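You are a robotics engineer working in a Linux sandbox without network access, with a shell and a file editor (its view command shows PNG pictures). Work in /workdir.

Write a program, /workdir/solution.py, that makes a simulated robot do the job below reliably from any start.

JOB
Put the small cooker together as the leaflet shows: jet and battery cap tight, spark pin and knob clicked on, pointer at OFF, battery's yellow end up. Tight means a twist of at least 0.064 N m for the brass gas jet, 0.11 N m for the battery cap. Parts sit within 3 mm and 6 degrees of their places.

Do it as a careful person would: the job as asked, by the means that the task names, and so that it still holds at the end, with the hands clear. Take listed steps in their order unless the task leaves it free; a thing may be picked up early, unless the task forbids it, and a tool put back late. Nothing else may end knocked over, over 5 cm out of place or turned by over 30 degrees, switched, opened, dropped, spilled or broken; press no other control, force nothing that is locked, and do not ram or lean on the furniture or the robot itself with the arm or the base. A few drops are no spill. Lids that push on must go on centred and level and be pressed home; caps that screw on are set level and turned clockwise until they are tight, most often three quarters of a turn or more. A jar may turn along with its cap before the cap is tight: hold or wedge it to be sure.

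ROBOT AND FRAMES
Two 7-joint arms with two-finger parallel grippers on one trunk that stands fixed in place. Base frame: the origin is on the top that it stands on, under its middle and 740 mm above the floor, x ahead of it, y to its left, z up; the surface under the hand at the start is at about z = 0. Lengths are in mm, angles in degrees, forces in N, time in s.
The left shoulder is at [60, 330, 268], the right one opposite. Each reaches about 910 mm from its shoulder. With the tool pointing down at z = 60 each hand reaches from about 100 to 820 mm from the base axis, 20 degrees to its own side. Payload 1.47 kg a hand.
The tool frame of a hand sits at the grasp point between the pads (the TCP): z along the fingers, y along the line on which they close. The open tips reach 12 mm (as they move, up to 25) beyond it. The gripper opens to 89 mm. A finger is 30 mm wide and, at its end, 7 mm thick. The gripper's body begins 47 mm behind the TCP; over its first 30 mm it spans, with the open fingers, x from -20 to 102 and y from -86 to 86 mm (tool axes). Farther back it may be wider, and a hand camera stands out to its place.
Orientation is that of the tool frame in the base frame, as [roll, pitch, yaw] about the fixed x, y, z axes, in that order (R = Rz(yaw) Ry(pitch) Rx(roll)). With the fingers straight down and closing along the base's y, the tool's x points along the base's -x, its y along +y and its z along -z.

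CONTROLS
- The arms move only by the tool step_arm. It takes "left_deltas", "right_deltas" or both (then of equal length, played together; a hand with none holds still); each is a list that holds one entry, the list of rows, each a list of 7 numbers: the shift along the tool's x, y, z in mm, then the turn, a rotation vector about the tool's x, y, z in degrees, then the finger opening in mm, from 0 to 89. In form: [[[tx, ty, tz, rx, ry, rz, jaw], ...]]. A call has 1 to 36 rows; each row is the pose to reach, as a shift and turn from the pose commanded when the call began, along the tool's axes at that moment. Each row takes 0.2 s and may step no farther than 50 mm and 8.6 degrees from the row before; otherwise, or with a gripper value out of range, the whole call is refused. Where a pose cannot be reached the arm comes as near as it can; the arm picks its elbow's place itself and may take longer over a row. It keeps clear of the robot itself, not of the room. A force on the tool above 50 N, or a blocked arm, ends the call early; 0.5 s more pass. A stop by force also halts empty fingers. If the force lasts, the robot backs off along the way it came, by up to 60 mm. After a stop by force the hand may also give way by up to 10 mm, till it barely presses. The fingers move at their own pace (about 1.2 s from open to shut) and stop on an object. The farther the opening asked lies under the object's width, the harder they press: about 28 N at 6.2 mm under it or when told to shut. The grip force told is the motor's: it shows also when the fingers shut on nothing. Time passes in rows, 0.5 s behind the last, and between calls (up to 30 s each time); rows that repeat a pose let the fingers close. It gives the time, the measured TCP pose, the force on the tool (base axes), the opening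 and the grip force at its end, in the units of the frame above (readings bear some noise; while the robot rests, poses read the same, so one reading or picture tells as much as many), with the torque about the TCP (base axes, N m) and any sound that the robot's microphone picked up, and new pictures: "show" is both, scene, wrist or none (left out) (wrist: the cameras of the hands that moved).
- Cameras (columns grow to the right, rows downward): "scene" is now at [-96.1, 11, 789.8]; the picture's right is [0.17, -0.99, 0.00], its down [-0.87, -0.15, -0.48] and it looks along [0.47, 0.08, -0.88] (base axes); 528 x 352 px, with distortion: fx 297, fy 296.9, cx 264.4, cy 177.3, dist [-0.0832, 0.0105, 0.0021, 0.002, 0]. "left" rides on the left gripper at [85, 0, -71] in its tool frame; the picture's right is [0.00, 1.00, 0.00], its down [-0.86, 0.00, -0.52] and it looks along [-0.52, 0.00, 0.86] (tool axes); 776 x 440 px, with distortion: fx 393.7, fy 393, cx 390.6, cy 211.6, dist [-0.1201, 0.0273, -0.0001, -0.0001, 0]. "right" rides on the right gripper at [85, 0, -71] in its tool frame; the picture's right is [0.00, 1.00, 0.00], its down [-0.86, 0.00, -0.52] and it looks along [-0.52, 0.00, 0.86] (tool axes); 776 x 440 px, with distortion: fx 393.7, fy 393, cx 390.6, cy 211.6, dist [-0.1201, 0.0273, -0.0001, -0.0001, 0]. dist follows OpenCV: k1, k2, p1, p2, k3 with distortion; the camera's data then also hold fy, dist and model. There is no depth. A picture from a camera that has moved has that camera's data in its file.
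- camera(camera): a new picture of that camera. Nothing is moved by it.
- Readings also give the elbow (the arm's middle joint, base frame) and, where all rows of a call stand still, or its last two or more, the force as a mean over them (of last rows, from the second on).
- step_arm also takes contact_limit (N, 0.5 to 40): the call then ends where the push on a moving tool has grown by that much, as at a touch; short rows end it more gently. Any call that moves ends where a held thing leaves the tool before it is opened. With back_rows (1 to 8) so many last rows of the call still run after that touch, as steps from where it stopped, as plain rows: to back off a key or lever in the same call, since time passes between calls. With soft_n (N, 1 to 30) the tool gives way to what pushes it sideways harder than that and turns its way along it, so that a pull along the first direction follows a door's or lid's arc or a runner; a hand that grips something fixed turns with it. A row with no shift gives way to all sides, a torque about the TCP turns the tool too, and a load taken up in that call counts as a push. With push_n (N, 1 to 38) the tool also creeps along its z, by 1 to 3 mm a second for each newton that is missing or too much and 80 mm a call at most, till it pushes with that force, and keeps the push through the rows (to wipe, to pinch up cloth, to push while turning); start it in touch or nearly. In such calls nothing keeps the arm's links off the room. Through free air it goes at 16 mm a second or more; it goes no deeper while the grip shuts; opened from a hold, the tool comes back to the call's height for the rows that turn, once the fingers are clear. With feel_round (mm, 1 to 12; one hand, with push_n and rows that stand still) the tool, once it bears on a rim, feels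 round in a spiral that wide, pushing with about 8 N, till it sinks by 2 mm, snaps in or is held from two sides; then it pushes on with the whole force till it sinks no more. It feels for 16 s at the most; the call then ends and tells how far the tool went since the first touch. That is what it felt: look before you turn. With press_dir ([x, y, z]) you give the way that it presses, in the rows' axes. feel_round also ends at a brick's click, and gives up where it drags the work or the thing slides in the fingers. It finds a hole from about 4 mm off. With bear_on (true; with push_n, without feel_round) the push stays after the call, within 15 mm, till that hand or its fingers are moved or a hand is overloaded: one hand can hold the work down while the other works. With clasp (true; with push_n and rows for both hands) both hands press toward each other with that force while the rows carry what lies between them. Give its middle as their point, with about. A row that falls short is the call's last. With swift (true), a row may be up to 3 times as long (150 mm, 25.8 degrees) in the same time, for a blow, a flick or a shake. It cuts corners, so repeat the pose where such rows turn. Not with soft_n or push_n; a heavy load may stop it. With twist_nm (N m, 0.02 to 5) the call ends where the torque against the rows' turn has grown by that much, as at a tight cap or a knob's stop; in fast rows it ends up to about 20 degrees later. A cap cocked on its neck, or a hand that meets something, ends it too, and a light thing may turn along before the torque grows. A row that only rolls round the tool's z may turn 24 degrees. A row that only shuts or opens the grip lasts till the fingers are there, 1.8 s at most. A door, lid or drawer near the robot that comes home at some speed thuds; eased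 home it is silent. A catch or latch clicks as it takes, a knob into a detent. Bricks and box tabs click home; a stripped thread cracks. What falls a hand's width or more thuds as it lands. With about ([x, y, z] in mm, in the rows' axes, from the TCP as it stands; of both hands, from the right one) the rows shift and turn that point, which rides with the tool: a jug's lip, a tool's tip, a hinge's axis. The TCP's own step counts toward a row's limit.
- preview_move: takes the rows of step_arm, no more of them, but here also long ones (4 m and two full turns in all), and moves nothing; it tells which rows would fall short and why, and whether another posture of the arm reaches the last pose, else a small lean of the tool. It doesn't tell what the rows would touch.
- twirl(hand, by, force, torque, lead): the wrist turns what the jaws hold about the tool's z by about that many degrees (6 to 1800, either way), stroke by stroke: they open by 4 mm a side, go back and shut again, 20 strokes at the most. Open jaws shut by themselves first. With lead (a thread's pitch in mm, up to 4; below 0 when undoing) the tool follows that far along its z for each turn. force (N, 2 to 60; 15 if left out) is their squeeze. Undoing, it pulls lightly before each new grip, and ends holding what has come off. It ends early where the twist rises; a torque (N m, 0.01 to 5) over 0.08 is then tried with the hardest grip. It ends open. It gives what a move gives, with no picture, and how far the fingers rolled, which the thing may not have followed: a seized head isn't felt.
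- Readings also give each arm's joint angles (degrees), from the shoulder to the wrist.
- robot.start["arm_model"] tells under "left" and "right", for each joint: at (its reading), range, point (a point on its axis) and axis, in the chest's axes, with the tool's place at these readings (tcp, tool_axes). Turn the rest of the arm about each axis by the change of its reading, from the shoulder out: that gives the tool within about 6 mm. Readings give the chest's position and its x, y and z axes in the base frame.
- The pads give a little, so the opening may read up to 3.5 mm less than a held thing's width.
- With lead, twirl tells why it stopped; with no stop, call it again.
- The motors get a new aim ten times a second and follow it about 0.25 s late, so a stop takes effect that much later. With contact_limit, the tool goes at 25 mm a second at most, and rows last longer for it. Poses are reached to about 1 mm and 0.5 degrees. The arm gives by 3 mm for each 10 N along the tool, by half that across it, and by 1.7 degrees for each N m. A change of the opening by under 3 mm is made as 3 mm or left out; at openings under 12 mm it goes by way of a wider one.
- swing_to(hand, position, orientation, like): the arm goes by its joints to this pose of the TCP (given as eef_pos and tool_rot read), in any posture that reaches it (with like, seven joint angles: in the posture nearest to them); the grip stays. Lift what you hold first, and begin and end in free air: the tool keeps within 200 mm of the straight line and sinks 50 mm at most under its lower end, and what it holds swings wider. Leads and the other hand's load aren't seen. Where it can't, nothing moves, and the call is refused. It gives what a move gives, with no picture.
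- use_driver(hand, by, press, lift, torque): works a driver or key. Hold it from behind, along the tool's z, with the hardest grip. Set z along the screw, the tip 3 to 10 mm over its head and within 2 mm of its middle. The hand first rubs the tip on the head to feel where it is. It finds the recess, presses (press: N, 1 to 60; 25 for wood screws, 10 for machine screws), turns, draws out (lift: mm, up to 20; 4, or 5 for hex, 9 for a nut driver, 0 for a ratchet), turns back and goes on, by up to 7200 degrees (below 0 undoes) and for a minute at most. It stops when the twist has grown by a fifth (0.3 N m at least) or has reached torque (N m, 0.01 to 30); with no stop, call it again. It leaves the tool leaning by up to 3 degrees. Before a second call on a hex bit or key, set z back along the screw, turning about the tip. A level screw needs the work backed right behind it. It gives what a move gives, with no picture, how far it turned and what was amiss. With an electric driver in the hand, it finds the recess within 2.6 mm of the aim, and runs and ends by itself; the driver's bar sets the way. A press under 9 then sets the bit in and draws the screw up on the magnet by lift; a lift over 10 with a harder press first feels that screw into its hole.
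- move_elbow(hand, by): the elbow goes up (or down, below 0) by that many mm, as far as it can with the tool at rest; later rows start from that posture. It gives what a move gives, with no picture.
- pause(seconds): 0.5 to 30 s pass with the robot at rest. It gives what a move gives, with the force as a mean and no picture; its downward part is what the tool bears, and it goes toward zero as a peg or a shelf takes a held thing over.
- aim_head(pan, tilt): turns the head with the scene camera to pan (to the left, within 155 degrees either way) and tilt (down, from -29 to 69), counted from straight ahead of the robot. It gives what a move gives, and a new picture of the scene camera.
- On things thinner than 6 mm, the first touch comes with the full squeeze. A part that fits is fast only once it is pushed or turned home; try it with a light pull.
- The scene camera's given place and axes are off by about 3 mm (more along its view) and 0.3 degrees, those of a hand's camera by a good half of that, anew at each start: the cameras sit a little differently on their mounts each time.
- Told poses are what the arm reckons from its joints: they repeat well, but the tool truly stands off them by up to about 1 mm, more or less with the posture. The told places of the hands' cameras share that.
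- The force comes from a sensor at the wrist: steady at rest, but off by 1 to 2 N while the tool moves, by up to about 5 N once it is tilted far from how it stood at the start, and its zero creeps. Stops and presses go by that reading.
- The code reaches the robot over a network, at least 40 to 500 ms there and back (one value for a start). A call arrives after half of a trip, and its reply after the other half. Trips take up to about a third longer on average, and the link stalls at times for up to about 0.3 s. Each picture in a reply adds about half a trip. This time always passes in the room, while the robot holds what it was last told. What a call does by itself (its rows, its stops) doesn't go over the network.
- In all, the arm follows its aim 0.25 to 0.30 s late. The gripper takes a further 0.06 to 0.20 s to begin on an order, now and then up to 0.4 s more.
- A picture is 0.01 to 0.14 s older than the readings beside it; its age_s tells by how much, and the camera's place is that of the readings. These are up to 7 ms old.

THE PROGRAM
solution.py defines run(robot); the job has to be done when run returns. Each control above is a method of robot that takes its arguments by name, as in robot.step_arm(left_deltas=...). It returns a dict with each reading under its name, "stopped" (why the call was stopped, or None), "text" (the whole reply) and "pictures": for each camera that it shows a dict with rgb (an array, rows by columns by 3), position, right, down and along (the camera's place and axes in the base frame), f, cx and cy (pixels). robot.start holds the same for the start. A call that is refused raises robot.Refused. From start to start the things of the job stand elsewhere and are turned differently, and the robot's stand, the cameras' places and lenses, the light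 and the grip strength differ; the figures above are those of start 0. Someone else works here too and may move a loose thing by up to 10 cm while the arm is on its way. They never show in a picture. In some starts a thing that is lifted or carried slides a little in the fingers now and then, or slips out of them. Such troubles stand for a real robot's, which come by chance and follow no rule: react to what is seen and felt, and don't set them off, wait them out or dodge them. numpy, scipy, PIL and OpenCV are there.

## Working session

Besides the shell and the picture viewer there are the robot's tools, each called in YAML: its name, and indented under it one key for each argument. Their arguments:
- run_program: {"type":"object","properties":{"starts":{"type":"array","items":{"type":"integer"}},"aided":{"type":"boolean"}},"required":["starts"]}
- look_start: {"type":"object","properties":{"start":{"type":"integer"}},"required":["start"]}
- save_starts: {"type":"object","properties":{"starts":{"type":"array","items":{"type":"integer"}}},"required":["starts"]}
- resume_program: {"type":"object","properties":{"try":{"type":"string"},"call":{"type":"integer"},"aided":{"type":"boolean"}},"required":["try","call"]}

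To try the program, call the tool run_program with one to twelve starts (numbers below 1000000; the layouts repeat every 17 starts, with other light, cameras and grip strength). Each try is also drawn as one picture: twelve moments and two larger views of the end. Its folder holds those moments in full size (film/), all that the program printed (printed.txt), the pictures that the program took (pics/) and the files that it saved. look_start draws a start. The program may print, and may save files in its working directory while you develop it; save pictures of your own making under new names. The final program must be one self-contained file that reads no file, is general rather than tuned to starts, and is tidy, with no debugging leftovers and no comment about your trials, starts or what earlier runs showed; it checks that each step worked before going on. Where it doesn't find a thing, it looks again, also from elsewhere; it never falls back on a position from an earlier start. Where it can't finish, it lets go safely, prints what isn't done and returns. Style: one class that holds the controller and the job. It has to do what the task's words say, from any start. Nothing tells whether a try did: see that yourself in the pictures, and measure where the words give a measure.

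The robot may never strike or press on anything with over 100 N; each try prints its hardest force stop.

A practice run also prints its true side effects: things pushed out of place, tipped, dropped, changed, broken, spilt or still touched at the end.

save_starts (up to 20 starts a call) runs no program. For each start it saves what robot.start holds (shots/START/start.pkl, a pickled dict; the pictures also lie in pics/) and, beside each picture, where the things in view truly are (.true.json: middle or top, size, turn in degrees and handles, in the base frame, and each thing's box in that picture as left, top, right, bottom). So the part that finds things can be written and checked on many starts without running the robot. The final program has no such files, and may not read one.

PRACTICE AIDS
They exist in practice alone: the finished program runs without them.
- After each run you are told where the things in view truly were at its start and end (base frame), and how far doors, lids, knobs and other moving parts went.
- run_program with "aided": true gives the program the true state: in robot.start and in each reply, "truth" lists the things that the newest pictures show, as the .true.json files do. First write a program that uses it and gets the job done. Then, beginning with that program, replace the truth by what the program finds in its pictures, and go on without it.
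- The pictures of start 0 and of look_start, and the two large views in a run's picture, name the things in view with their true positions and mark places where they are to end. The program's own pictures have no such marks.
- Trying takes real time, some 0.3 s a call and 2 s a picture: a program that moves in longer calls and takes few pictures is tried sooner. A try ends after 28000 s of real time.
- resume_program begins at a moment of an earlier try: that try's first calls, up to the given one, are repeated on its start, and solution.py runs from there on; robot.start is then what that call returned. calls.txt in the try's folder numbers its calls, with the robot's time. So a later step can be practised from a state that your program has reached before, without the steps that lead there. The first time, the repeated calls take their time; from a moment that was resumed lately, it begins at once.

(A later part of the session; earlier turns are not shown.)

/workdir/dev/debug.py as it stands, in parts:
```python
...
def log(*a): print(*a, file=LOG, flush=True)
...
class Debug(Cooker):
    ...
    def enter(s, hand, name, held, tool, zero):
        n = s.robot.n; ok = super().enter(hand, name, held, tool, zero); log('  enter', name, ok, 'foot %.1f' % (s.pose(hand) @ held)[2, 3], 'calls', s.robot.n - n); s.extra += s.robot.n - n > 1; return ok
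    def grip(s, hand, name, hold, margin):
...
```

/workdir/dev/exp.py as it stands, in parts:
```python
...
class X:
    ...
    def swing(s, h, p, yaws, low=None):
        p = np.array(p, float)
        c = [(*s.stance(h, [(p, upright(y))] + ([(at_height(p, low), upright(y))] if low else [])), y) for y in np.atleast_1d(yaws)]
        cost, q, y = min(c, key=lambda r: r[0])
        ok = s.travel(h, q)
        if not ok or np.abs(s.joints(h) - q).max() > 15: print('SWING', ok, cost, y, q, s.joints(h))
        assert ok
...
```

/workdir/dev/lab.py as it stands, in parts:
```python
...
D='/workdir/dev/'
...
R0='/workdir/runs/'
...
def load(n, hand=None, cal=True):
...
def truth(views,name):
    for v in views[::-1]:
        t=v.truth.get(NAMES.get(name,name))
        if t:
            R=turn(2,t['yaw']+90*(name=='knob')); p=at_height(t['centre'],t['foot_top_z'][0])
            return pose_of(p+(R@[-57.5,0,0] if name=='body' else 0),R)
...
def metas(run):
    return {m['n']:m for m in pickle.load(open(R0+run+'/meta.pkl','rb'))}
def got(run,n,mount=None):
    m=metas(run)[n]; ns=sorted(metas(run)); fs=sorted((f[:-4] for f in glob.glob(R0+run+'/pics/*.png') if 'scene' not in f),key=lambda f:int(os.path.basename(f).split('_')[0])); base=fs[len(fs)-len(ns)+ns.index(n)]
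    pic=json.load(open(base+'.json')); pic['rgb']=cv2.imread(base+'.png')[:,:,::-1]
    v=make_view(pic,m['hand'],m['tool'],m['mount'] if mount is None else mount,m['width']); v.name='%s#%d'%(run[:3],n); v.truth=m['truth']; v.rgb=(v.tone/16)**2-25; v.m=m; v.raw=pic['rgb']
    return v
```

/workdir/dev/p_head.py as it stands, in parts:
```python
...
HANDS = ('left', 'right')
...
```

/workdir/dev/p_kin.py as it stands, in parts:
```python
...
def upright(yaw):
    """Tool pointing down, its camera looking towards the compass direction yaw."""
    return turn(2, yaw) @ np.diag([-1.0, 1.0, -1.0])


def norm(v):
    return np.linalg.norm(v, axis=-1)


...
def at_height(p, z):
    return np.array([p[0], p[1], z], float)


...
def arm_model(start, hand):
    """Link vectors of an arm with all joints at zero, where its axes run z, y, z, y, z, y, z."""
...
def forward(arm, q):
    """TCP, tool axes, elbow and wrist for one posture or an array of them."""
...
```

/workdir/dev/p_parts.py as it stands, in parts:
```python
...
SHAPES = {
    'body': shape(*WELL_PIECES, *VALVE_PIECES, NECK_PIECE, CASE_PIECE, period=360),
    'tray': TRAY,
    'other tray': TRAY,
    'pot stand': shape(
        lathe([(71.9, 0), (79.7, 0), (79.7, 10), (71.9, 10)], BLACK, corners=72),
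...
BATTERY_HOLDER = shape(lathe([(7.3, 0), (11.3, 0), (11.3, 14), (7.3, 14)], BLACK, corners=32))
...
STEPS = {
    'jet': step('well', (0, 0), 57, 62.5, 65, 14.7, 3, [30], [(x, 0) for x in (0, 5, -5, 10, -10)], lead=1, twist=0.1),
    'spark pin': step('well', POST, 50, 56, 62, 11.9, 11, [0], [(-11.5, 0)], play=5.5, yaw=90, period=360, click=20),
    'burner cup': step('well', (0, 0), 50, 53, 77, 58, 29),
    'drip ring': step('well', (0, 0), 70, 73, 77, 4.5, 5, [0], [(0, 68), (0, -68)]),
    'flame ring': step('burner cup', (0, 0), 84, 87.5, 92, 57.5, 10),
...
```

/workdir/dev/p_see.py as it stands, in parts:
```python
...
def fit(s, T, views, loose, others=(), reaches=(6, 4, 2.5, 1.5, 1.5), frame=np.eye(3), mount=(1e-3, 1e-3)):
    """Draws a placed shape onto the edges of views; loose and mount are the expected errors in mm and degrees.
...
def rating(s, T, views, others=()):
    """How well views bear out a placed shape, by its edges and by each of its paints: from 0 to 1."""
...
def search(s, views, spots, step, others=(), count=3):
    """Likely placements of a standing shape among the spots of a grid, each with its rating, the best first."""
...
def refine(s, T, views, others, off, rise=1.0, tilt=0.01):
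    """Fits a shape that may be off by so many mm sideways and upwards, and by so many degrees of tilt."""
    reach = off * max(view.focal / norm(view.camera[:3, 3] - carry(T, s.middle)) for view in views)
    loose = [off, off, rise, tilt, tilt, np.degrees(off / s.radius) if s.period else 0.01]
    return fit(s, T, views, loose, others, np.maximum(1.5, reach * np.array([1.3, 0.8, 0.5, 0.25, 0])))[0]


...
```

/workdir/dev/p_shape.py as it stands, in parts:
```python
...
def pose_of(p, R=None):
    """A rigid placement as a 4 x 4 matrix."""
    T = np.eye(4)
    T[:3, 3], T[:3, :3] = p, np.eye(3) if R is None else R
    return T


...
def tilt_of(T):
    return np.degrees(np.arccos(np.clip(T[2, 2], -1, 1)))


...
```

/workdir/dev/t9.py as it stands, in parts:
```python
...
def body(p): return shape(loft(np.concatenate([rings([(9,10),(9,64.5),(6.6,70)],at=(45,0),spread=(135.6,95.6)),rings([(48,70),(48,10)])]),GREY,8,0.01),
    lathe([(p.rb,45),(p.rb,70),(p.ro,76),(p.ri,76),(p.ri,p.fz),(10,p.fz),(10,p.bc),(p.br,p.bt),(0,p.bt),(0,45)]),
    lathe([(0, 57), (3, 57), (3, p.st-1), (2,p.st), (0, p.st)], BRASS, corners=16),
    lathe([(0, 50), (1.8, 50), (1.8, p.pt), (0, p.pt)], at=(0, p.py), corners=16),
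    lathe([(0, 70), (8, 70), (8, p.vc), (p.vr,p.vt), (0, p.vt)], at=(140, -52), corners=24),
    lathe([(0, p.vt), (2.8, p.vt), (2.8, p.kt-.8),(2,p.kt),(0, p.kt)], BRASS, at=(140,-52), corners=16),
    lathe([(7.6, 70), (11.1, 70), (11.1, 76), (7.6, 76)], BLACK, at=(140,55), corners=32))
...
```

```bash
cd /workdir/dev; sed -i 's/| cut -c1-170/| sed "s,{.contact_limit.: \\([0-9.]*\\)},cl\\1,; s/step_ //" | cut -c1-150/' lg; ./lg 33 3 jet 60 all | grep -A2 "#218"; echo; ./lg 33 1 "battery cap" 22 all; echo; ./lg 33 6 knob 14; echo; ./lg 33 8 "flame ring" 14 all; echo;  ./lg 33 10 "flame ring" 12 all
```

```text
 #218 look
 see jet 0.65 True [ 335.1 -524.1 3.8] yaw26.6 err [ 1.1 -1.1 -0.2] yaw-1.4 tt 0 [216, 218]
 #219 t361 r step_ [ 335. -524.1 65.4] yaw-124 tilt0 F [-0.1 0.1 0.5] Tz0.00 w24.0 {'contact_limit': 6} STOP 

STEP battery cap call 353 real 904
 plan battery cap margin 0.8 ('left', array([-0. , 0. , 36.5]), 'cost 324') 0.7s
 #354 t632 r swing [ 299.7 -421.6 299.7] yaw-90 tilt0 F [ 0.6 0.5 -0.1] Tz-0.02 w88.9 [ -21 -45 0 142 0 83 -111]
 #355 t634 l swing [449.7 61.4 287.8] yaw-128 tilt1 F [0.1 0.2 0.4] Tz-0.01 w88.9 [ 31 -1 3 108 1 73 86]
 refused 356 swing_to it found no way there; nothing moved
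 #357 t636 l swing [ 363.3 -133.7 243.1] yaw-146 tilt0 F [0. 0.2 0.2] Tz0.00 w88.9 [57 16 0 94 0 70 91]
 refused 358 swing_to it found no way there; nothing moved
 #359 t638 l swing [ 284.5 -216.8 212.8] yaw-155 tilt0 F [ 0.3 -0.1 0.1] Tz0.00 w88.9 [69 24 -2 87 1 68 92]
 refused 360 swing_to it found no way there; nothing moved
 #361 t640 l swing [355.8 279.1 240.9] yaw-97 tilt0 F [-0.2 -0.3 0.3] Tz0.00 w88.9 [ 6 -35 3 146 2 69 91]
 refused 362 swing_to it found no way there; nothing moved
 #363 t642 l swing [395.7 1.3 258. ] yaw-131 tilt1 F [0.1 0.2 0. ] Tz0.00 w88.9 [ 41 -1 3 113 1 68 93]
 refused 364 swing_to it found no way there; nothing moved
 #365 t644 l swing [ 321.9 -155.5 228.1] yaw-148 tilt1 F [ 0.1 -0.3 0.3] Tz0.01 w88.9 [62 16 0 97 1 68 93]
 refused 366 swing_to it found no way there; nothing moved
 TRAVEL False left [81. 33. -3. 80. 2. 67. 93.] [62. 16. -0. 97. 1. 68. 93.]
 refused 367 swing_to it found no way there; nothing moved
 #368 t647 l swing [355.8 277.1 239.9] yaw-104 tilt0 F [ 0.4 -0.2 0.3] Tz-0.01 w88.9 [ 7 -35 2 146 2 68 85]
 refused 369 swing_to it found no way there; nothing moved
 #370 t649 l swing [395.2 1.5 257.6] yaw-142 tilt1 F [0.3 0.4 0.2] Tz0.00 w88.9 [ 40 -1 4 113 1 68 82]
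 refused 371 swing_to it found no way there; nothing moved
 #372 t651 l swing [ 322.5 -155.6 228.6] yaw-161 tilt1 F [ 0.1 -0.3 0.4] Tz-0.01 w88.9 [61 16 0 97 1 68 80]

STEP knob call 349 real 856
 plan knob margin 0.8 ('right', array([-0. , 0. , 39.4]), 'cost 246') 0.1s
 see knob 0.70 True [ 283.1 -153.8 3.2] yaw129.5 err [ 0.1 -1.8 -0.8] yaw0.5 tt 0 [352]
 see knob 0.30 False [ 283.2 -153.8 3.3] yaw129.7 err [-37.8 41.2 -0.7] yaw10.7 tt 0 [352, 354]
 see knob 0.77 True [ 320.3 -196. 1.1] yaw118.8 err [-0.7 -1. -2.9] yaw-0.2 tt 0 [354]
 grip knob False
 plan knob margin 0.8 ('right', array([-0. , 0. , 39.4]), 'cost 212') 0.1s
 see knob 0.09 False [ 321.6 -197.1 4. ] yaw121.4 err [-16.4 16.9 -0. ] yaw0.4 tt 0 [360]
 see knob 0.76 True [ 337.5 -215.9 3. ] yaw119.2 err [-0.5 -1.9 -1. ] yaw-1.8 tt 0 [360]
 grip knob False
 plan knob margin 0.8 ('right', array([-0. , 0. , 39.4]), 'cost 201') 0.1s
 see knob 0.74 True [ 337.6 -215.8 3.4] yaw121.7 err [-0.4 -1.8 -0.6] yaw0.7 tt 0 [364]
 see knob 0.72 True [ 337.3 -215.2 1.8] yaw121.6 err [-0.7 -1.2 -2.2] yaw0.6 tt 0 [364, 366]
 see knob 0.66 True [ 337.2 -215. 1.7] yaw121.3 err [-0.8 -1. -2.3] yaw0.3 tt 0 [364, 366, 368]

STEP flame ring call 199 real 583
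 plan flame ring margin 0.8 ('left', array([-7. , 0. , 31.3]), 'cost 594') 0.6s
 #200 t392 r swing [ 299.8 -380.3 300.2] yaw90 tilt0 F [-0.1 0.3 0.1] Tz0.00 w88.8 [-13 -47 1 143 1 84 78]
 #201 t395 l swing [516.7 386.6 387.3] yaw-162 tilt69 F [-0.3 -0.9 -0.6] Tz0.14 w88.8 [ 3 -36 -7 147 85 10 -82]
 refused 202 swing_to it found no way there; nothing moved
 #203 t396 l swing [399.9 455.3 256. ] yaw-158 tilt48 F [-0.7 -0.9 -0.2] Tz0.09 w88.8 [ 9 -36 -9 153 128 -24 -119]
 refused 204 swing_to it found no way there; nothing moved
 #205 t398 l swing [295.9 419.7 190.5] yaw-160 tilt26 F [ 0.1 -0.4 -0.1] Tz0.03 w88.8 [ 15 -37 -12 156 147 -42 -134]
 refused 206 swing_to it found no way there; nothing moved
 #207 t399 l swing [240.5 385.4 173.9] yaw-161 tilt14 F [-0.1 -0.3 0. ] Tz0.02 w88.8 [ 17 -37 -13 157 158 -50 -143]
 refused 208 swing_to it found no way there; nothing moved
 #209 t401 l swing [266.4 293.5 209.6] yaw-176 tilt0 F [ 0.2 0.1 -0.1] Tz0.00 w88.8 [ 48 -23 -28 140 168 -61 -148]
 refused 210 swing_to it found no way there; nothing moved
 #211 t402 l swing [227.5 322.9 192.6] yaw-171 tilt1 F [-0.2 0.3 0. ] Tz-0.01 w88.8 [ 33 -31 -21 150 169 -60 -150]

STEP flame ring call 208 real 681
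 plan flame ring margin 0.8 ('right', array([-0. , 0. , 31.3]), 'cost 280') 0.6s
 refused 209 swing_to it found no way there; nothing moved
 #210 t456 r swing [271.9 29.2 203.2] yaw94 tilt1 F [ 0.4 0.3 -0.3] Tz0.00 w88.8 [ 56 -8 3 130 1 59 144]
 refused 211 swing_to it found no way there; nothing moved
 #212 t459 r swing [198.1 124.5 193.3] yaw107 tilt1 F [ 0.3 -0.1 -0.4] Tz0.00 w88.8 [ 62 3 11 119 0 58 146]
 refused 213 swing_to it found no way there; nothing moved
 #214 t461 r swing [ 356.4 -278.9 240.3] yaw43 tilt0 F [ 0.3 -0.1 -0.5] Tz0.00 w88.8 [ 8 -34 1 146 1 69 146]
 refused 215 swing_to it found no way there; nothing moved
 #216 t463 r swing [336.4 -16.8 232.2] yaw81 tilt0 F [ 0.1 0.1 -0.1] Tz0.00 w88.8 [ 45 -10 3 127 1 63 146]
 refused 217 swing_to it found no way there; nothing moved
 #218 t465 r swing [239.4 110.6 209. ] yaw101 tilt0 F [0.5 0.4 0.3] Tz0.01 w88.8 [ 53 2 14 118 0 60 147]sed: -e expression #1, char 69: unknown option to 's'
```

```bash
cd /workdir/dev; sed -i 's/s,{.contact_limit.: \\(\[0-9.\]\*\\)},cl\\1,; s\/step_ \/\//s,.contact_limit.: ,cl,; s,step_ ,,/' lg; tail -1 lg | cut -c1-50 >/dev/null; cat > lg <<'E'
#!/bin/bash
f=/workdir/runs/$(printf %03d $((10#$1)))_start$2/log.txt
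awk -v s="STEP $3 call" '/^STEP/{p=index($0,s)==1} p' $f | { if [ -z "$5" ]; then grep -v "^   #.*[^P] *$\|see body.*True\|  seat" ; else cat; fi; } | sed 's/ommanded pose now lies.*got//; s/truetilt/tt/; s/  */ /g; s/yaw-\?0\.0 //g; s/tilt0\.0 //; s/tilt0 //; s/.contact_limit.: /cl/; s/step_ //; s/\[ /[/g; s/ it found no way.*//' | cut -c1-150 | head -${4:-40}
E
grep -n "" ../runs/033_start10/calls.txt | sed -n 207,214p | cut -c1-250; ./lg 33 6 knob 60 | sed -n 15,40p;  ./lg 33 3 jet 60 all | grep -A1 -B4 "#219"
```

```text
207:207 456.4 s swing_to
208:208 458.8 s swing_to
209:209 461.3 s swing_to
210:210 463.3 s swing_to
211:211 465.0 s swing_to
212:212 466.9 s swing_to
213:213 470.1 s swing_to
214:214 473.0 s swing_to
 grip knob True
 refused 373 swing_to
 refused 375 swing_to
 refused 377 swing_to
 refused 379 swing_to
 refused 381 swing_to
 refused 383 swing_to
 refused 385 swing_to
 TRAVEL False right [83. 10. -6. 112. 1. 58. -24.] [52. -1. 8. 120. 1. 61. -23.]
 refused 387 swing_to
 refused 389 swing_to
 refused 391 swing_to
 refused 393 swing_to
 TRAVEL False right [65. 10. 14. 112. -3. 58. -21.] [44. -1. 17. 120. -2. 61. -21.]
 refused 395 swing_to
 refused 397 swing_to
 refused 399 swing_to
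 refused 401 swing_to
 refused 403 swing_to
 TRAVEL False right [65. 10. 14. 112. -3. 58. -21.] [44. -1. 17. 120. -2. 61. -21.]
 see knob 0.72 True [338.2 -217. 7.4] yaw120.3 err [0.2 -3. 3.4] yaw-0.7 tt 0 [413]
 plan knob margin 0.8 ('right', array([-0. , 0. , 39.4]), 'cost 200') 0.1s
 see knob 0.74 True [338.5 -216.6 6.5] yaw121.9 err [0.5 -2.6 2.5] yaw0.9 tt 0 [416]
 see knob 0.71 True [337.6 -215. 1.7] yaw122.2 err [-0.4 -1. -2.3] yaw1.2 tt 0 [416, 418]
 see knob 0.69 True [337.4 -214.8 1.4] yaw121.6 err [-0.6 -0.8 -2.6] yaw0.6 tt 0 [416, 418, 421]
 grip knob True
 see jet 0.68 True [334.9 -524.1 4. ] yaw25.8 err [0.9 -1.1 0. ] yaw-2.2 tt 0 [216]
 #217 t358 r [335. -524.3 86.9] yaw-124 F [-0.5 0. 0. ] Tz0.00 w24.0 
 #218 look
 see jet 0.65 True [335.1 -524.1 3.8] yaw26.6 err [1.1 -1.1 -0.2] yaw-1.4 tt 0 [216, 218]
 #219 t361 r [335. -524.1 65.4] yaw-124 F [-0.1 0.1 0.5] Tz0.00 w24.0 {cl6} STOP 
 grip jet False
```

```bash
cd /workdir/dev; cat > t21.py <<'E'
from lab import *
import re
st=pickle.load(open(glob.glob('/workdir/shots/0/start.pkl')[0],'rb')); arms={h[0]:arm_model(st,h) for h in HANDS}
def links(arm,q):
    p,R,e,w=forward(arm,q); s=arm.shoulder
    L=lambda a,b:np.linspace(a,b,12)
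    return dict(col=L(s*[1,1,0],s),up=L(s,e),fore=L(e,w),hand=L(w,p-R[:,2]*50),tip=L(p-R[:,2]*50,p+R[:,2]*20),cam=(p+R@[85,0,-71])[None],wide=L(p+R@[0,70,-60],p+R@[0,-70,-60]))
def dist(a,b): return norm(a[:,None]-b[None]).min()
rows=[]
for d in sorted(glob.glob(R0+sys.argv[1]+'_start*')):
    Q={}
    for l in open(d+'/log.txt'):
        m=re.match(r'\s+#\d+ t\d+ (\w) swing.*\[([-\d ]+)\]\s*$',l); g=re.match(r'  TRAVEL False (\w)\w+ \[([-\d .]+)\]',l)
        if m: Q[m[1]]=np.array(m[2].split(),float); h,q,ok=m[1],Q[m[1]],1
        elif g: h,q,ok=g[1],np.array(g[2].split(),float),0
        else: continue
        o='l' if h=='r' else 'r'
        if o not in Q: continue
        A,B=links(arms[h],q),links(arms[o],Q[o]); D={(a,b):dist(A[a],B[b]) for a in A for b in B}; k=min(D,key=D.get)
        own={(a,b):dist(A[a],A[b]) for a in ('hand','cam','wide','tip') for b in ('col','up')}; k2=min(own,key=own.get)
        pole=np.linspace([-20,0,0],[-20,0,800],40); P={a:dist(A[a],pole) for a in A}; k3=min(P,key=P.get)
        rows.append((ok,d[-7:],h,tuple(q.astype(int).tolist()),forward(arms[h],q)[0].astype(int).tolist(),k,int(D[k]),k2,int(own[k2]),k3,int(P[k3]),Q[o].astype(int).tolist()))
seen=set()
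for r in rows:
    if not r[0] and (r[1],tuple(np.array(r[4])//12)) not in seen: seen.add((r[1],tuple(np.array(r[4])//12))); print(*r)
ok=[r for r in rows if r[0]]
for j in (6,8,10):
    print(); seen=set()
    for r in sorted(ok,key=lambda r:r[j]):
        if (r[1],r[j-1]) not in seen and len(seen)<5: seen.add((r[1],r[j-1])); print(*r[:-1])
E
python3 t21.py 033 | tr -d "'," 
```

```text
0 _start1 l (81 33 -3 80 2 67 93) [180 -283 176] (wide col) 129 (hand up) 351 fore 138 [-21 -45 0 142 0 83 -111]
0 start10 r (87 15 0 108 0 57 147) [87 201 169] (wide col) 125 (hand up) 351 fore 97 [-42 -27 -2 131 -1 76 -134]
0 _start6 r (83 10 -6 112 1 58 -24) [172 167 185] (cam col) 125 (hand up) 351 fore 148 [-29 -40 -1 139 -1 81 15]
0 _start6 r (65 10 14 112 -3 58 -21) [164 169 187] (cam col) 117 (hand up) 351 fore 151 [-29 -40 -1 139 -1 81 15]
0 _start6 r (84 10 -6 111 1 58 -24) [164 175 192] (cam col) 113 (hand up) 351 fore 142 [-29 -40 -1 139 -1 81 15]
0 _start6 r (65 10 13 111 -3 58 -21) [174 173 194] (cam col) 123 (hand up) 351 fore 156 [-29 -40 -1 139 -1 81 15]
0 _start8 l (14 -37 -12 158 172 -58 -156) [189 343 172] (wide col) 623 (wide col) 128 col 339 [-13 -47 1 143 1 84 78]
0 _start8 r (78 49 3 55 -3 77 81) [185 336 165] (hand col) 122 (hand up) 351 fore 142 [-45 -16 -7 122 -2 75 -51]

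1 _start1 l (69 24 -2 87 1 68 92) [288 -219 218] (wide cam) 108 (hand up) 351 fore 198
1 _start9 l (61 31 5 83 -3 66 -144) [323 -227 177] (hand cam) 116 (hand up) 351 fore 220
1 _start1 l (69 31 3 82 -2 67 111) [259 -254 183] (wide tip) 121 (hand up) 351 fore 185
1 _start1 l (71 36 3 76 -2 68 -42) [245 -279 171] (cam tip) 122 (hand up) 351 fore 177
1 _start6 r (66 12 12 112 -3 56 -126) [173 173 172] (wide col) 126 (hand up) 351 fore 157

1 _start8 l (-9 -87 1 176 2 91 21) [186 342 172] (fore up) 604 (hand col) 102 fore 311
1 _start1 l (-20 -29 -14 153 172 -56 152) [178 432 172] (up up) 582 (wide col) 124 up 309
1 start12 l (-18 -35 12 157 -172 -58 152) [192 325 172] (up up) 577 (wide col) 130 up 283
1 _start0 r (28 -35 -16 156 169 -59 -144) [197 -328 176] (wide wide) 606 (wide col) 132 col 339
1 _start7 l (-87 -61 22 164 20 75 144) [162 516 194] (up up) 421 (cam col) 132 up 130

1 start12 r (72 -16 -1 143 0 53 -108) [178 16 173] (wide col) 272 (wide col) 300 cam 114
1 start12 r (71 -18 0 140 0 58 -28) [179 16 200] (cam col) 252 (hand up) 312 wide 130
1 _start7 l (-87 -61 22 164 20 75 144) [162 516 194] (up up) 421 (cam col) 132 up 130
1 _start7 r (68 -13 3 139 1 54 -12) [183 33 179] (cam col) 252 (hand up) 315 wide 141
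1 start10 r (70 9 8 113 -1 59 148) [165 159 186] (wide col) 196 (hand up) 351 fore 151
```

```bash
cd /workdir/dev; ./lg 33 8 "flame ring" 400 all | grep -v "refused" | grep -B3 -A12 "\-87 1 176" | head -34 | cut -c1-130; ./lg 33 8 "flame ring" 400 | grep "plan\|TRAV\|grip" | head -12; python3 -c "
import pickle,numpy as np
st=pickle.load(open('/workdir/shots/0/start.pkl','rb')); print(st['arm_model']['left']['range'])"
```

```text
 #236 t429 l swing [256.5 322. 224.9] yaw162 F [0.3 0.1 0.3] Tz0.00 w88.8 [3 -61 0 161 0 80 -15]
 #238 t430 l swing [216.2 334.4 201.3] yaw164 F [0.1 0.1 0.1] Tz0.00 w88.8 [0 -74 -1 169 -1 85 -17]
 TRAVEL False left [-3. -87. -1. 176. -1. 91. -18.] [0. -74. -1. 169. -1. 85. -17.]
 #240 t432 l swing [186.4 346.2 171.6] yaw-150 F [0.3 0.2 0.4] Tz-0.01 w88.8 [-9 -87 1 176 2 91 21]
 #241 t433 l [186.4 346.1 171.6] yaw-150 F [0.3 0.3 0.1] Tz0.00 w66.0 
 #242 look
 see flame ring 0.80 True [178.8 341.7 4.3] err [-1.2 -0.3 1.3] tt 2 [242]
 #243 t435 l [186.2 345.6 141.1] yaw-150 F [0. 0. 0.3] Tz0.00 w66.0 
 grip flame ring False
 #244 t436 l [186.1 345.6 140.7] yaw-150 F [-0.1 -0.1 0.3] Tz0.00 w66.0 
 #245 t437 l [185.9 345.9 160.8] yaw-150 F [0.1 0.2 0. ] Tz0.00 w66.0 
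 #246 t438 l [186. 345.4 189.6] yaw-150 F [0.3 0.2 0.1] Tz-0.01 w66.0 
 plan flame ring margin 0.8 ('right', array([-0. , 0. , 31.3]), 'cost 724') 0.8s
 #247 t440 l swing [299.6 642.7 299.9] yaw-180 F [-0.5 -0.1 -0.2] Tz0.00 w66.0 [-45 -16 -7 122 -2 75 -51]
 #248 t443 r swing [459.4 -59.6 332.4] yaw136 tilt1 F [-0.2 -0.2 -0.1] Tz-0.01 w88.8 [28 1 7 99 -1 80 79]
 #250 t445 r swing [384.3 171.6 273. ] yaw158 tilt1 F [-0.2 -0.2 -0.2] Tz-0.01 w88.8 [55 24 3 77 -2 78 80]
 plan flame ring margin 0.8 ('left', array([-7. , 0. , 31.3]), 'cost 594') 0.6s
 TRAVEL False left [14. -37. -12. 158. 172. -58. -156.] [33. -31. -21. 150. 169. -60. -150.]
 TRAVEL False left [-26. -37. 12. 158. -172. -58. 159.] [-21. -22. 23. 140. -170. -61. 151.]
 TRAVEL False left [-3. -87. -1. 176. -1. 91. -18.] [0. -74. -1. 169. -1. 85. -17.]
 grip flame ring False
 plan flame ring margin 0.8 ('right', array([-0. , 0. , 31.3]), 'cost 724') 0.8s
 TRAVEL False right [78. 49. 3. 55. -3. 77. 81.] [69. 38. 4. 66. -2. 76. 81.]
 TRAVEL False right [78. 49. 3. 55. -3. 77. 66.] [69. 38. 4. 66. -2. 76. 67.]
 TRAVEL False right [78. 49. 3. 55. -3. 77. 96.] [69. 38. 4. 66. -2. 75. 95.]
 TRAVEL False right [78. 49. 3. 55. -3. 77. 51.] [69. 38. 4. 66. -2. 76. 52.]
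 plan flame ring margin 0.8 ('right', array([-0. , 0. , 31.3]), 'cost 717') 0.6s
 TRAVEL False right [78. 49. 3. 55. -3. 77. 81.] [69. 38. 3. 66. -2. 76. 80.]
[[-175.0, 175.0], [-116.0, 118.0], [-175.0, 175.0], [-3.0, 181.0], [-175.0, 175.0], [-95.0, 178.0], [-175.0, 175.0]]
```

```bash
cd /workdir/dev; f(){ echo "== $1 $2"; ./lg 33 $1 "$2" 200 | grep -v "refused\|^STEP" | grep -v "see.*True.*err \[-\?[01]\.[0-9]* -\?[01]\.[0-9]* -\?[01]\.[0-9]*\]" | sed 's/ margin / m/; s/array//; s/lean.*err/err/' | cut -c1-118 | head -${3:-12}; }; f 7 knob 26; f 7 "battery cap" 12; f 2 "battery cap" 8; f 9 "drip ring" 14; f 12 crown 6; f 7 crown 6; grep -h "enter" ../runs/033_*/log.txt | grep -v "calls 1$" | sed 's/  enter //' | tr '\n' ';'
```

```text
== 7 knob
 plan knob m0.8 ('right', ([-0. , 0. , 39.4]), 'cost 242') 0.1s
 grip knob True
 held knob [-0.3 0. 44.2] was [-0. 0. 38.8] err [-0.2 -0.7 -0.3] yaw0.2 tt 1 [21 35 85 81 77]
 SLID knob [0.3 0.4 5.1] 1
 held knob [-0.4 0. 44.2] was [-0.3 0. 44.2] err [-0.2 -1.2 -0.4] yaw0.2 tt 1 [88 88 89 77 77]
 held knob [-0.4 0. 44.2] was [-0.4 0. 44.2] err [0.3 -0.6 -0.4] yaw0.2 tt 1 [87 88 88 77 68]
 see knob 0.72 True [259.6 -229.8 7. ] yaw60.3 tilt0.2 err [-0.4 -0.8 3. ] yaw0.3 tt 0 [339]
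 plan knob m0.8 ('right', ([-0. , 0. , 39.4]), 'cost 239') 0.1s
 see knob 0.74 True [259.7 -229.6 6.4] yaw60.3 tilt0.2 err [-0.3 -0.5 2.4] yaw0.3 tt 0 [342]
 grip knob True
 held knob [-0.6 0. 43. ] was [0.3 0. 39. ] err [0.3 -1.3 -1.2] yaw0.3 tt 1 [33 77 86 76 70]
 SLID knob [0.3 -0.1 2.8] 1
 held knob [-0.6 0.1 43. ] was [-0.6 0. 43. ] err [-0.2 -1.6 -1. ] yaw0.3 tt 1 [85 85 85 78 62]
 held knob [-0.5 0.1 43. ] was [-0.6 0.1 43. ] err [-0.1 -1.6 -1.3] yaw0.3 tt 1 [85 85 84 79 75]
 plan knob m0.8 ('right', ([-0. , 0. , 39.4]), 'cost 248') 0.1s
 grip knob True
 held knob [-0.3 0. 39.3] was [-0.2 0. 39.3] err [-0.3 -0.8 -0.3] yaw0.3 tt 0 [71 82 81 75 69]
 held knob [-0.4 0.1 39.2] was [-0.3 0. 39.3] err [-0.3 -1. -0.1] yaw0.3 tt 0 [70 81 81 79 68]
 held knob [-0.4 0.1 39.2] was [-0.4 0.1 39.2] err [-0.2 -0.6 0.2] yaw0.3 tt 0 [71 79 81 67 74]
 plan knob m0.8 ('right', ([-0. , 0. , 39.4]), 'cost 248') 0.1s
 grip knob True
 held knob [0. 0. 39.] was [0.2 0. 39. ] err [-0.1 -0.5 -0.3] yaw0.1 tt 1 [79 78 78 80 66]
 held knob [-0. 0. 39.] was [0. 0. 39.] err [0.1 -0.7 -0.5] yaw0.1 tt 0 [80 84 81 83 69]
 held knob [-0. 0.1 39. ] was [-0. 0. 39.] err [0.1 -0.5 -0.5] yaw0.1 tt 0 [79 85 85 82 73]
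 held knob [-0. 0.1 39. ] was [-0. 0.1 39. ] err [0.2 -1.1 -0. ] yaw0.2 tt 0 [77 81 79 73 70]
 enter knob True foot 81.6 calls 29
== 7 battery cap
 plan battery cap m0.8 ('right', ([-0. , 0. , 36.5]), 'cost 386') 0.7s
 see battery cap 0.71 True [231.2 -314.6 4. ] err [-0.8 0.4 0. ] tt 0 [512, 514, 516]
 grip battery cap True
 held battery cap [0. 0. 36.4] was [0.1 0. 36.4] err [-0.3 -0.9 0.4] tt 0 [73 72 73 59 36]
 held battery cap [0. 0. 36.4] was [0. 0. 36.4] err [0.4 -1. -0.1] tt 0 [73 73 74 56 42]
 enter battery cap True foot 75.7 calls 1
 see battery cap 0.63 True [186.1 31.2 72.6] yaw0.1 tilt5.6 err [0.3 -0.1 2.6] tt 0 [544]
 home battery cap False [0.3 -0.5 2.2 -7.9 3.2 172.2]
 plan battery cap m0.8 ('right', ([-0. , 0. , 36.5]), 'cost 9') 1.0s
 see battery cap 0.74 True [186.4 30.8 71. ] err [-0.6 -0.2 1. ] tt 0 [547]
 see battery cap 0.80 True [185.6 30.8 70. ] err [-1.4 -0.2 0. ] tt 0 [547, 550]
 grip battery cap True
== 2 battery cap
 plan battery cap m0.8 ('right', ([-0. , 0. , 36.5]), 'cost 403') 0.4s
 grip battery cap True
 held battery cap [-0.3 0. 36.5] was [-0.1 0. 36.5] err [0.1 0.1 -0.5] tt 0 [57 59 61 47 29]
 held battery cap [-0.3 0.1 36.5] was [-0.3 0. 36.5] err [0.3 0.5 0. ] tt 0 [71 71 71 55 39]
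 enter battery cap True foot 74.3 calls 1
 see battery cap 0.45 False [393.6 66.8 69.7] yaw-11.9 err [-0.4 0.8 -0.3] tt 0 [365]
 see battery cap 0.43 False [436.9 -13.6 0.3] yaw0.1 tilt6.5 err [42.5 -78.2 -69.7] tt 0 [365]
 see battery cap 0.39 False [393.4 66.9 69.4] err [-0.6 0.9 -0.6] tt 0 [365]
== 9 drip ring
 plan drip ring m0.8 ('left', ([-0. , 68. , 29.6]), 'cost 51') 0.4s
 grip drip ring False
 plan drip ring m2.3 ('left', ([-0. , 68. , 29.6]), 'cost 46') 0.5s
 see drip ring 0.22 False [384.1 -126.8 4.3] err [26.1 -3.8 0.3] tt 0 [178]
 grip drip ring False
 plan drip ring m2.3 ('left', ([-0. , 68. , 29.6]), 'cost 41') 0.4s
 grip drip ring True
 held drip ring [-0.1 67.4 29.9] was [0. 68. 29.2] err [-0.9 -0.7 0.8] tt 0 [38 61 56 44 30]
 held drip ring [-0.2 67.3 29.9] was [-0.1 67.4 29.9] err [-0.4 -0.1 1.8] tt 1 [65 71 71 51 36]
 enter drip ring True foot 71.0 calls 2
 home drip ring True [-1.7 -0.1 1.1 -0. 0. 0. ]
== 12 crown
 plan crown m0.8 ('left', ([-0. , 0. , 33.1]), 'cost 600') 0.8s
 grip crown True
 plan crown m0.8 ('left', ([-0. , 0. , 33.1]), 'cost 597') 0.7s
 grip crown True
 held crown [0.3 0. 32.9] was [0.1 0. 32.8] err [0.2 -0.1 0.5] tt 0 [65 69 38 57 51]
 held crown [0.4 0.1 32.9] was [0.3 0. 32.9] err [-0. 0.1 0.2] tt 0 [73 73 70 71 47]
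== 7 crown
 plan crown m0.8 ('left', ([-0. , 0. , 33.1]), 'cost 526') 0.7s
 see crown 0.38 False [252.5 308.1 3.9] err [-38.5 -47.9 -0.1] tt 0 [249, 251, 253]
 see crown 0.70 True [290.9 355.9 4. ] err [-0.1 -0.1 0. ] tt 0 [253]
 grip crown False
 plan crown m0.8 ('left', ([-0. , 0. , 33.1]), 'cost 253') 0.4s
 grip crown True
spark pin True foot 50.0 calls 9;knob True foot 80.5 calls 2;jet True foot 59.0 calls 3;drip ring True foot 71.7 calls 6;knob True foot 83.9 calls 18;jet True foot 61.4 calls 3;spark pin True foot 53.4 calls 2;jet True foot 59.0 calls 4;spark pin True foot 50.0 calls 32;spark pin True foot 55.0 calls 7;knob True foot 80.5 calls 2;spark pin True foot 50.4 calls 32;spark pin True foot 50.4 calls 27;knob True foot 81.6 calls 29;battery True foot 44.6 calls 6;spark pin True foot 50.5 calls 6;spark pin True foot 52.1 calls 13;drip ring True foot 71.0 calls 2;
```

```bash
cd /workdir/dev; cat > t22.py <<'E'
from lab import *
from multiprocessing import Pool
s=SHAPES['body']
def one(st):
    run='033_start%d'%st; M=metas(run); ns=[n for n in sorted(M) if M[n]['cur']=='' and 'body' in M[n]['places'] and 'tray' not in M[n]['places']]; out={}; txt='%d'%st
    for hand in ('right','left'):
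        V=[got(run,n) for n in ns if M[n]['hand']==hand]; T=V[0].m['places']['body']; m0=V[0].m['mount']; res=[]
        for dz in (-5,0,5):
            mount=pose_of([0,0,dz])@m0; body=pose_of(at_height(T[:3,3],0),T[:3,:3])
            for v in V: v.camera=v.tool@mount
            b,sh=fit(s,body,V,[5,5,0.2,0.2,0.2,2],reaches=(12,8,6,4,2.5,1.5,1.5),mount=(2.5,0.25))
            mount=mount@sh
            for v in V: v.camera=v.tool@mount
            res.append((rating(s,b,V),mount,b))
        txt+=' | '+' '.join('%.2f:%.1f'%(r,(m-m0)[2,3]) for r,m,b in res)
        out[st,hand]=max(res,key=lambda r:r[0])[1]
    return txt,out
if __name__=='__main__':
    A={}
    for txt,out in Pool(2).map(one,[0,1,2,3,4,6,7,8,9,10,11,12]): print(txt); A.update(out)
    pickle.dump(A,open('m33.pkl','wb'))
E
OMP_NUM_THREADS=1 python3 t22.py
```

```text
0 | 0.75:-1.8 0.75:-1.8 0.75:-1.7 | 0.70:-0.3 0.70:-0.3 0.70:-0.2
1 | 0.76:0.1 0.76:0.2 0.76:0.2 | 0.70:1.4 0.69:1.4 0.70:1.5
2 | 0.66:-1.6 0.66:-1.5 0.67:-1.4 | 0.74:-1.2 0.74:-1.2 0.74:-1.1
3 | 0.66:2.4 0.65:2.5 0.66:2.5 | 0.72:0.2 0.72:0.2 0.72:0.3
4 | 0.74:-2.4 0.74:-2.3 0.74:-2.3 | 0.76:2.1 0.76:2.1 0.76:2.2
6 | 0.74:-1.2 0.74:-1.2 0.74:-1.1 | 0.68:2.5 0.68:2.6 0.68:2.6
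7 | 0.67:-3.2 0.64:-2.9 0.63:-2.9 | 0.68:4.5 0.69:4.4 0.69:4.4
8 | 0.73:1.8 0.73:1.8 0.73:1.9 | 0.68:0.8 0.68:0.9 0.68:0.9
9 | 0.72:2.1 0.73:2.1 0.73:2.2 | 0.71:1.7 0.71:1.8 0.70:1.8
10 | 0.72:-2.9 0.71:-2.8 0.71:-2.8 | 0.72:1.5 0.72:1.5 0.72:1.6
11 | 0.69:-4.7 0.69:-4.6 0.69:-4.6 | 0.64:-3.3 0.64:-3.2 0.64:-3.2
12 | 0.65:-1.0 0.65:-0.9 0.64:-0.9 | 0.72:-0.1 0.72:-0.0 0.72:-0.0
```

```bash
cd /workdir/dev; cat > t23.py <<'E'
from lab import *
from multiprocessing import Pool
MM=pickle.load(open('m33.pkl','rb'))
def one(st):
    run='033_start%d'%st; M=metas(run); ns=sorted(M); out=[]; seen=set()
    for i,n in enumerate(ns):
        m=M[n]
        if 'ref' in m and m['cur'] not in seen:
            name=m['cur']; seen.add(name); s=SHAPES[name]; V=[got(run,k,MM[st,m['hand']]) for k in ns[i-3:i]]
            T=m['places'][name].copy(); t=truth(V,name); z=t[2,3]
            if z not in (0,4) or tilt_of(T)>1: continue
            T[2,3]=z; oth=[(SHAPES[k],P) for k,P in m['places'].items() if k!=name]+([(BATTERY_HOLDER,T)] if name=='battery' else [])
            a=refine(s,T,V,oth,2.5,rise=0.7); b=refine(s,T,V,oth,2.5,rise=0.05); c=refine(s,T,V[:2],oth,2.5,rise=0.05)
            x=V[2].tool[:3,0]
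            out.append((st,name,m['hand'],a[2,3]-z,(a-b)[:3,3]@x,(c-b)[:3,3]@x,rating(s,b,V,oth),rating(s,b,V[:1],oth)))
    return out
if __name__=='__main__':
    A=sum(Pool(2).map(one,[0,1,2,3,4,6,7,8,9,10,12]),[])
    for name in STEPS:
        r=[a for a in A if a[1]==name]
        print(name,'z',' '.join('%d%s%+.1f'%(a[0],a[2][0],a[3]) for a in r),'| dx2 %.2f+-%.2f'%(np.mean([a[5] for a in r]),np.std([a[5] for a in r])),'rate min %.2f %.2f'%(min(a[6] for a in r),min(a[7] for a in r)))
E
OMP_NUM_THREADS=1 python3 t23.py
```

```text
jet z 0r-0.2 1l-0.4 2r-0.3 3r-0.1 4r+0.3 6r-0.0 7r+0.0 8r-0.6 9l+0.0 10r-0.3 12r-0.3 | dx2 0.05+-0.08 rate min 0.63 0.60
spark pin z 0r-0.6 1r-0.5 2r-0.8 4r-0.3 6r-0.7 7r-0.6 8r-0.9 9l-0.3 10r-0.6 12r-1.2 | dx2 0.18+-0.12 rate min 0.51 0.48
burner cup z 0l+0.1 1l+0.3 2l-0.3 4l-0.4 6l-0.3 7l+0.1 8l-0.2 9l+0.1 10r-0.6 12l+0.3 | dx2 0.06+-0.06 rate min 0.72 0.73
drip ring z 0r+0.2 1l+0.5 2r+0.3 4r-0.1 6l+0.1 7r+0.2 8r+0.0 9l+0.6 10r+0.3 12r+0.4 | dx2 0.00+-0.04 rate min 0.57 0.66
flame ring z 2l-0.7 4l-0.0 6l-0.1 7l-0.5 9l-0.1 12l+0.3 | dx2 0.06+-0.06 rate min 0.77 0.73
crown z 0l+0.7 1l+0.2 2r-0.4 4l+0.3 6l-0.1 7l-0.1 9l+0.3 12l+0.3 | dx2 0.00+-0.07 rate min 0.60 0.62
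collar z 0r-0.4 1r-0.6 2l+0.8 4r-0.1 6r-0.2 7r+0.5 9l-0.3 12l-0.0 | dx2 0.05+-0.07 rate min 0.73 0.88
knob z 0l-0.4 1l-0.6 2l+0.4 4r-0.0 6r-0.4 7r-0.5 9l-0.2 12l-0.4 | dx2 0.18+-0.09 rate min 0.61 0.68
battery z 0r-0.4 1r-0.3 2r-0.8 4r-0.5 7r-0.3 9r-0.4 12r-1.0 | dx2 0.09+-0.05 rate min 0.59 0.70
battery cap z 0r+0.1 2r-0.1 4r+0.5 7r+0.3 9l+0.6 12r-0.2 | dx2 0.04+-0.04 rate min 0.67 0.68
pot stand z 0l+0.1 2l+0.0 4l-0.2 7l-0.1 9l+0.3 12l-0.0 | dx2 -0.01+-0.06 rate min 0.65 0.67
```

```bash
cd /workdir/dev; cat > t24.py <<'E'
from lab import *
import re
for name in sys.argv[2:]:
  for d in sorted(glob.glob(R0+sys.argv[1]+'_start*')):
    t=open(d+'/log.txt').read()
    if 'STEP %s call'%name not in t: continue
    t=t.split('STEP %s call'%name)[1].split('STEP')[0]
    if 'snap' not in t: continue
    t=t[:t.index('\n',t.index('snap'))]; 
    L=t.split('\n'); num=lambda s:np.array(s.split(),float)
    i=max(k for k,l in enumerate(L) if l.startswith('  held')); held=num(re.search(r'\[(.*?)\]',L[i])[1]); was=num(re.findall(r'\[(.*?)\]',L[i])[1])
    seat=[l for l in L[i:] if l.startswith('  seat')][0]; seat=num(re.search(r'\[(.*?)\]',seat)[1])
    mv=[(num(re.search(r'\[(.*?)\]',l)[1]),float(re.search(r'yaw(-?\d+)',l)[1]),num(re.findall(r'\[(.*?)\]',l)[1])) for l in L[i:] if 'step_' in l]
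    first=[m for m,l in zip(mv,[l for l in L[i:] if 'step_' in l]) if "2.5}" in l][0]; last=mv[-1]; R=upright(last[1])
    print(name,d[-2:],'held',held,'aim miss',((first[0]+R@held-seat)@R)[:2].round(1),'foot %.1f'%(first[0][2]-held[2]),'F',(first[2]@R).round(1),'end',((last[0]+R@held-seat)@R).round(1),'F',(last[2]@R).round(0),len(mv))
E
python3 t24.py 033 "spark pin" knob
```

```text
spark pin t0 held [-12.7  -0.   35.3] aim miss [-1.  -0.2] foot 59.9 F [-0.8  0.1 -0.3] end [-1.5  0.3  1.4] F [  7. -11. -22.] 11
spark pin t1 held [-11.8   0.1  36.7] aim miss [-0.5 -0. ] foot 50.8 F [-0.2  0.2 -0.8] end [-0.5 -0.   0.6] F [  5.  -9. -21.] 3
spark pin 10 held [-12.3   0.   35.8] aim miss [-0.8  0.1] foot 60.5 F [-0.4  0.5 -0.3] end [-1.  -0.1  2.7] F [  0.   7. -19.] 4
spark pin 12 held [-12.9   0.   36.4] aim miss [ 0.3 -0.2] foot 60.8 F [-0.3  0.5 -0.8] end [-0.3 -0.   2.6] F [ -6.  -7. -20.] 34
spark pin t2 held [-12.2   0.1  36.6] aim miss [0.2 0.4] foot 61.0 F [ 0.5 -0.1 -0.7] end [-1.4  0.   1.4] F [  5.   6. -20.] 9
spark pin t4 held [-12.2   0.1  36.4] aim miss [-0.7 -0. ] foot 50.6 F [-0.4  0.  -0.4] end [-1.   0.1  0.9] F [  5.  -9. -20.] 3
spark pin t6 held [-13.2   0.1  38.6] aim miss [-0.7 -0.2] foot 58.3 F [-0.5  0.  -0.1] end [-0.8  0.1  3. ] F [ -6.  -3. -19.] 34
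spark pin t7 held [-12.5   0.1  36.5] aim miss [ 0.8 -0.4] foot 60.9 F [ 0.4 -0.1 -0.5] end [-1.2 -0.   0.9] F [ -7.  -5. -20.] 29
spark pin t8 held [-12.4   0.   36.1] aim miss [0.2 0.1] foot 61.2 F [ 0.3 -0.2 -0.4] end [-1.4  0.2  1. ] F [  6.  -9. -20.] 8
spark pin t9 held [-12.1  -0.   36.4] aim miss [ 0.  -0.4] foot 61.4 F [ 0.   0.3 -0.9] end [-1.1 -0.2  1.1] F [ -3.  10. -20.] 15
knob t0 held [-0.5  0.  38.7] aim miss [-0.5 -0.1] foot 88.6 F [-0.4  0.1  0.3] end [-1.   0.2  0.4] F [ -9. -11. -24.] 4
knob t1 held [-1.   0.1 39.3] aim miss [0.5 0.1] foot 89.6 F [ 0.   0.  -0.4] end [-1.1 -0.1  0.5] F [ -7.  -6. -22.] 20
knob 12 held [-0.5  0.  38.7] aim miss [-0.2  0.4] foot 80.8 F [-0.2  0.7 -0.8] end [-0.5 -0.1  0.4] F [-11.   5. -19.] 3
knob t2 held [-0.4 -0.  39.2] aim miss [-0.4  0.2] foot 88.5 F [-0.4 -0.4  0.2] end [-0.7 -0.1  0.3] F [  5. -10. -22.] 4
knob t4 held [-0.   0.1 38.9] aim miss [-0.1 -0.4] foot 80.7 F [ 0.1 -0.2 -0.5] end [-0.5 -0.4  0.1] F [ -6.  10. -23.] 3
knob t7 held [-0.   0.1 39. ] aim miss [ 1.2 -0.9] foot 89.5 F [-0.4  0.  -0.7] end [-0.7  0.1  0.5] F [ -9.  -2. -22.] 31
knob t9 held [-0.7 -0.  39.1] aim miss [-0.5  0.4] foot 80.8 F [-0.6 -0.2 -1.2] end [-0.6  0.1  0.3] F [  3. -11. -24.] 3
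```

```bash
cd /workdir/dev; ./lg 33 12 crown 60 all | grep -A12 "grip crown True" | head -13 | cut -c1-125; echo;  ./lg 33 7 knob 80 all | grep -A4 "SLID" | head -6| cut -c1-125; echo; ./lg 33 9 "drip ring" 12 all | tail -4| cut -c1-125;  ./lg 33 10 "drip ring" 90 | grep -v "see.*True" | cut -c1-125 | head; ./lg 33 12 "battery cap" 90 | grep "False" | cut -c1-125 | head -3
```

```text
 grip crown True
 #268 look
 #269 t564 l [196.3 324.4 53.6] yaw165 F [-0.3 -0.5 0.4] Tz-0.01 w4.8 {cl10} STOP e held thing left the tool; the commanded p
 #270 t566 l [196.3 324.5 173.4] yaw165 F [-0.2 -0.5 0.3] Tz-0.01 w0.0 
 #271 t568 l [196.4 324.7 173.6] yaw165 F [-0.3 -0.4 0.3] Tz-0.01 w46.4 
 #272 t569 l [195.9 324.4 193.5] yaw165 F [-0.3 -0.5 0.3] Tz-0.01 w46.4 
 #273 t570 l [196.2 324.4 213.1] yaw165 F [-0.4 -0.4 0.1] Tz-0.01 w46.4 
 #274 t573 l swing [510.3 365.8 373.4] yaw-80 tilt70 F [0.2 -0.1 0.3] Tz0.06 w46.4 [-20 -38 15 149 -86 16 148]
 #275 t576 l swing [230.8 350.1 235. ] yaw-25 tilt31 F [-0.4 -0.6 0.2] Tz-0.06 w46.4 [-10 -36 14 147 -4 97 155]
 #276 t578 l [230.9 350.5 235. ] yaw-25 tilt31 F [-0.2 -0.7 0.2] Tz-0.06 w88.8 
 #277 look
 #278 t580 l swing [317.1 270.5 235.7] yaw-25 tilt31 F [-0.5 -0.6 0.2] Tz-0.06 w88.8 [6 -14 10 129 -3 95 171]
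 #279 t581 l [317.1 270.5 235.7] yaw-25 tilt31 F [-0.4 -0.6 0.3] Tz-0.06 w88.8 

 SLID knob [0.3 0.4 5.1] 1
 see body 0.78 True [318.3 104.1 0. ] yaw-172.6 err [0.2 1.1 0. ] yaw0.4 tt 0 [318]
 seat knob [172.8 137.5 79.7] body-based [172.7 137.5 79.7] true [172.8 137.6 79.7]
 #319 t568 r [172.5 137.7 187.4] yaw-83 F [-0.1 0.3 0. ] Tz-0.01 w12.0 {cl8} 
 #320 t569 r [172.5 137.8 187.5] yaw-83 F [0. -0.1 0. ] Tz-0.01 w12.0 
--

 see drip ring 0.69 True [386.3 -126.5 4.4] err [-0.7 -0.5 0.4] tt 0 [169, 171]
 #172 t351 l [404.3 -61.9 41.3] yaw165 F [-0.4 0.3 1.3] Tz-0.01 w13.6 {cl6} STOP 
 grip drip ring False
 #173 t352 l [404.2 -61.8 41.4] yaw165 F [-0.4 -0.2 0.3] Tz-0.01 w14.0 
STEP drip ring call 162 real 572
 plan drip ring margin 0.8 ('right', array([-0. , 68. , 29.6]), 'cost 30') 0.4s
 grip drip ring True
 held drip ring [0.2 67.7 31. ] was [-0.1 68. 29.5] lean [0.9 -0.1 0.1] err [-0.9 0.8 1.5] tt 1 [23 66 70 47 43]
 SLID drip ring [0.7 -1.3 3. ] 1
 held drip ring [0.3 67.5 31. ] was [0.2 67.7 31. ] lean [0. 0. 0.] err [-1. 0.5 -0.5] tt 0 [76 75 73 52 35]
 enter drip ring True foot 70.7 calls 1
 home drip ring False [0.5 0.7 3.2 -0. 2.1 -22.5]
 plan drip ring margin 0.8 ('right', array([-0. , 68. , 29.6]), 'cost 19') 0.5s
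 grip drip ring True
 see battery cap 0.51 False [175.3 18.1 69.7] yaw-170.6 err [0.3 1.1 -0.3] tt 0 [424]
 see battery cap 0.46 False [175.3 18.1 69.7] err [0.3 1.1 -0.3] tt 0 [424]
 see battery cap 0.20 False [186. 11.2 70.1] err [11. -5.8 0.1] tt 0 [424]
```

```bash
cd /workdir/runs; for s in 0 1 2 4 6 7 8 9 10 11 12; do echo -n "$s: "; awk '/^STEP/{print "call",$(NF-2); exit} /see (spark pin|jet|battery|knob|crown|battery cap|pot stand|drip ring|flame ring|burner cup|collar) 0/ {n=split($0,a," 0\\."); r=substr(a[2],1,4); if (r~/F/ && substr(r,1,2)>21 || $2=="spark" && r~/T/) {match($0,/err \[[^]]*\]/); split(substr($0,RSTART+5,RLENGTH-6),e," "); printf "%s%s %s%s; ", $2, ($3=="cap"?"cap":""), r, (e[1]*e[1]+e[2]*e[2]>60?"(off)":"")}}' 033_start$s/log.txt; done
```

```text
0: spark 50 T; call 71
1: spark 54 T; call 71
2: spark 44 T; call 70
4: spark 47 T; call 71
6: battery 39 F; spark 39 T; battery 40 F; call 129
7: spark 43 T; call 70
8: spark 42 T; call 69
9: spark 53 T; call 71
10: spark 42 T; call 69
11: battery 35 F; spark 31 T(off); call 76
12: spark 43 T; call 70
```

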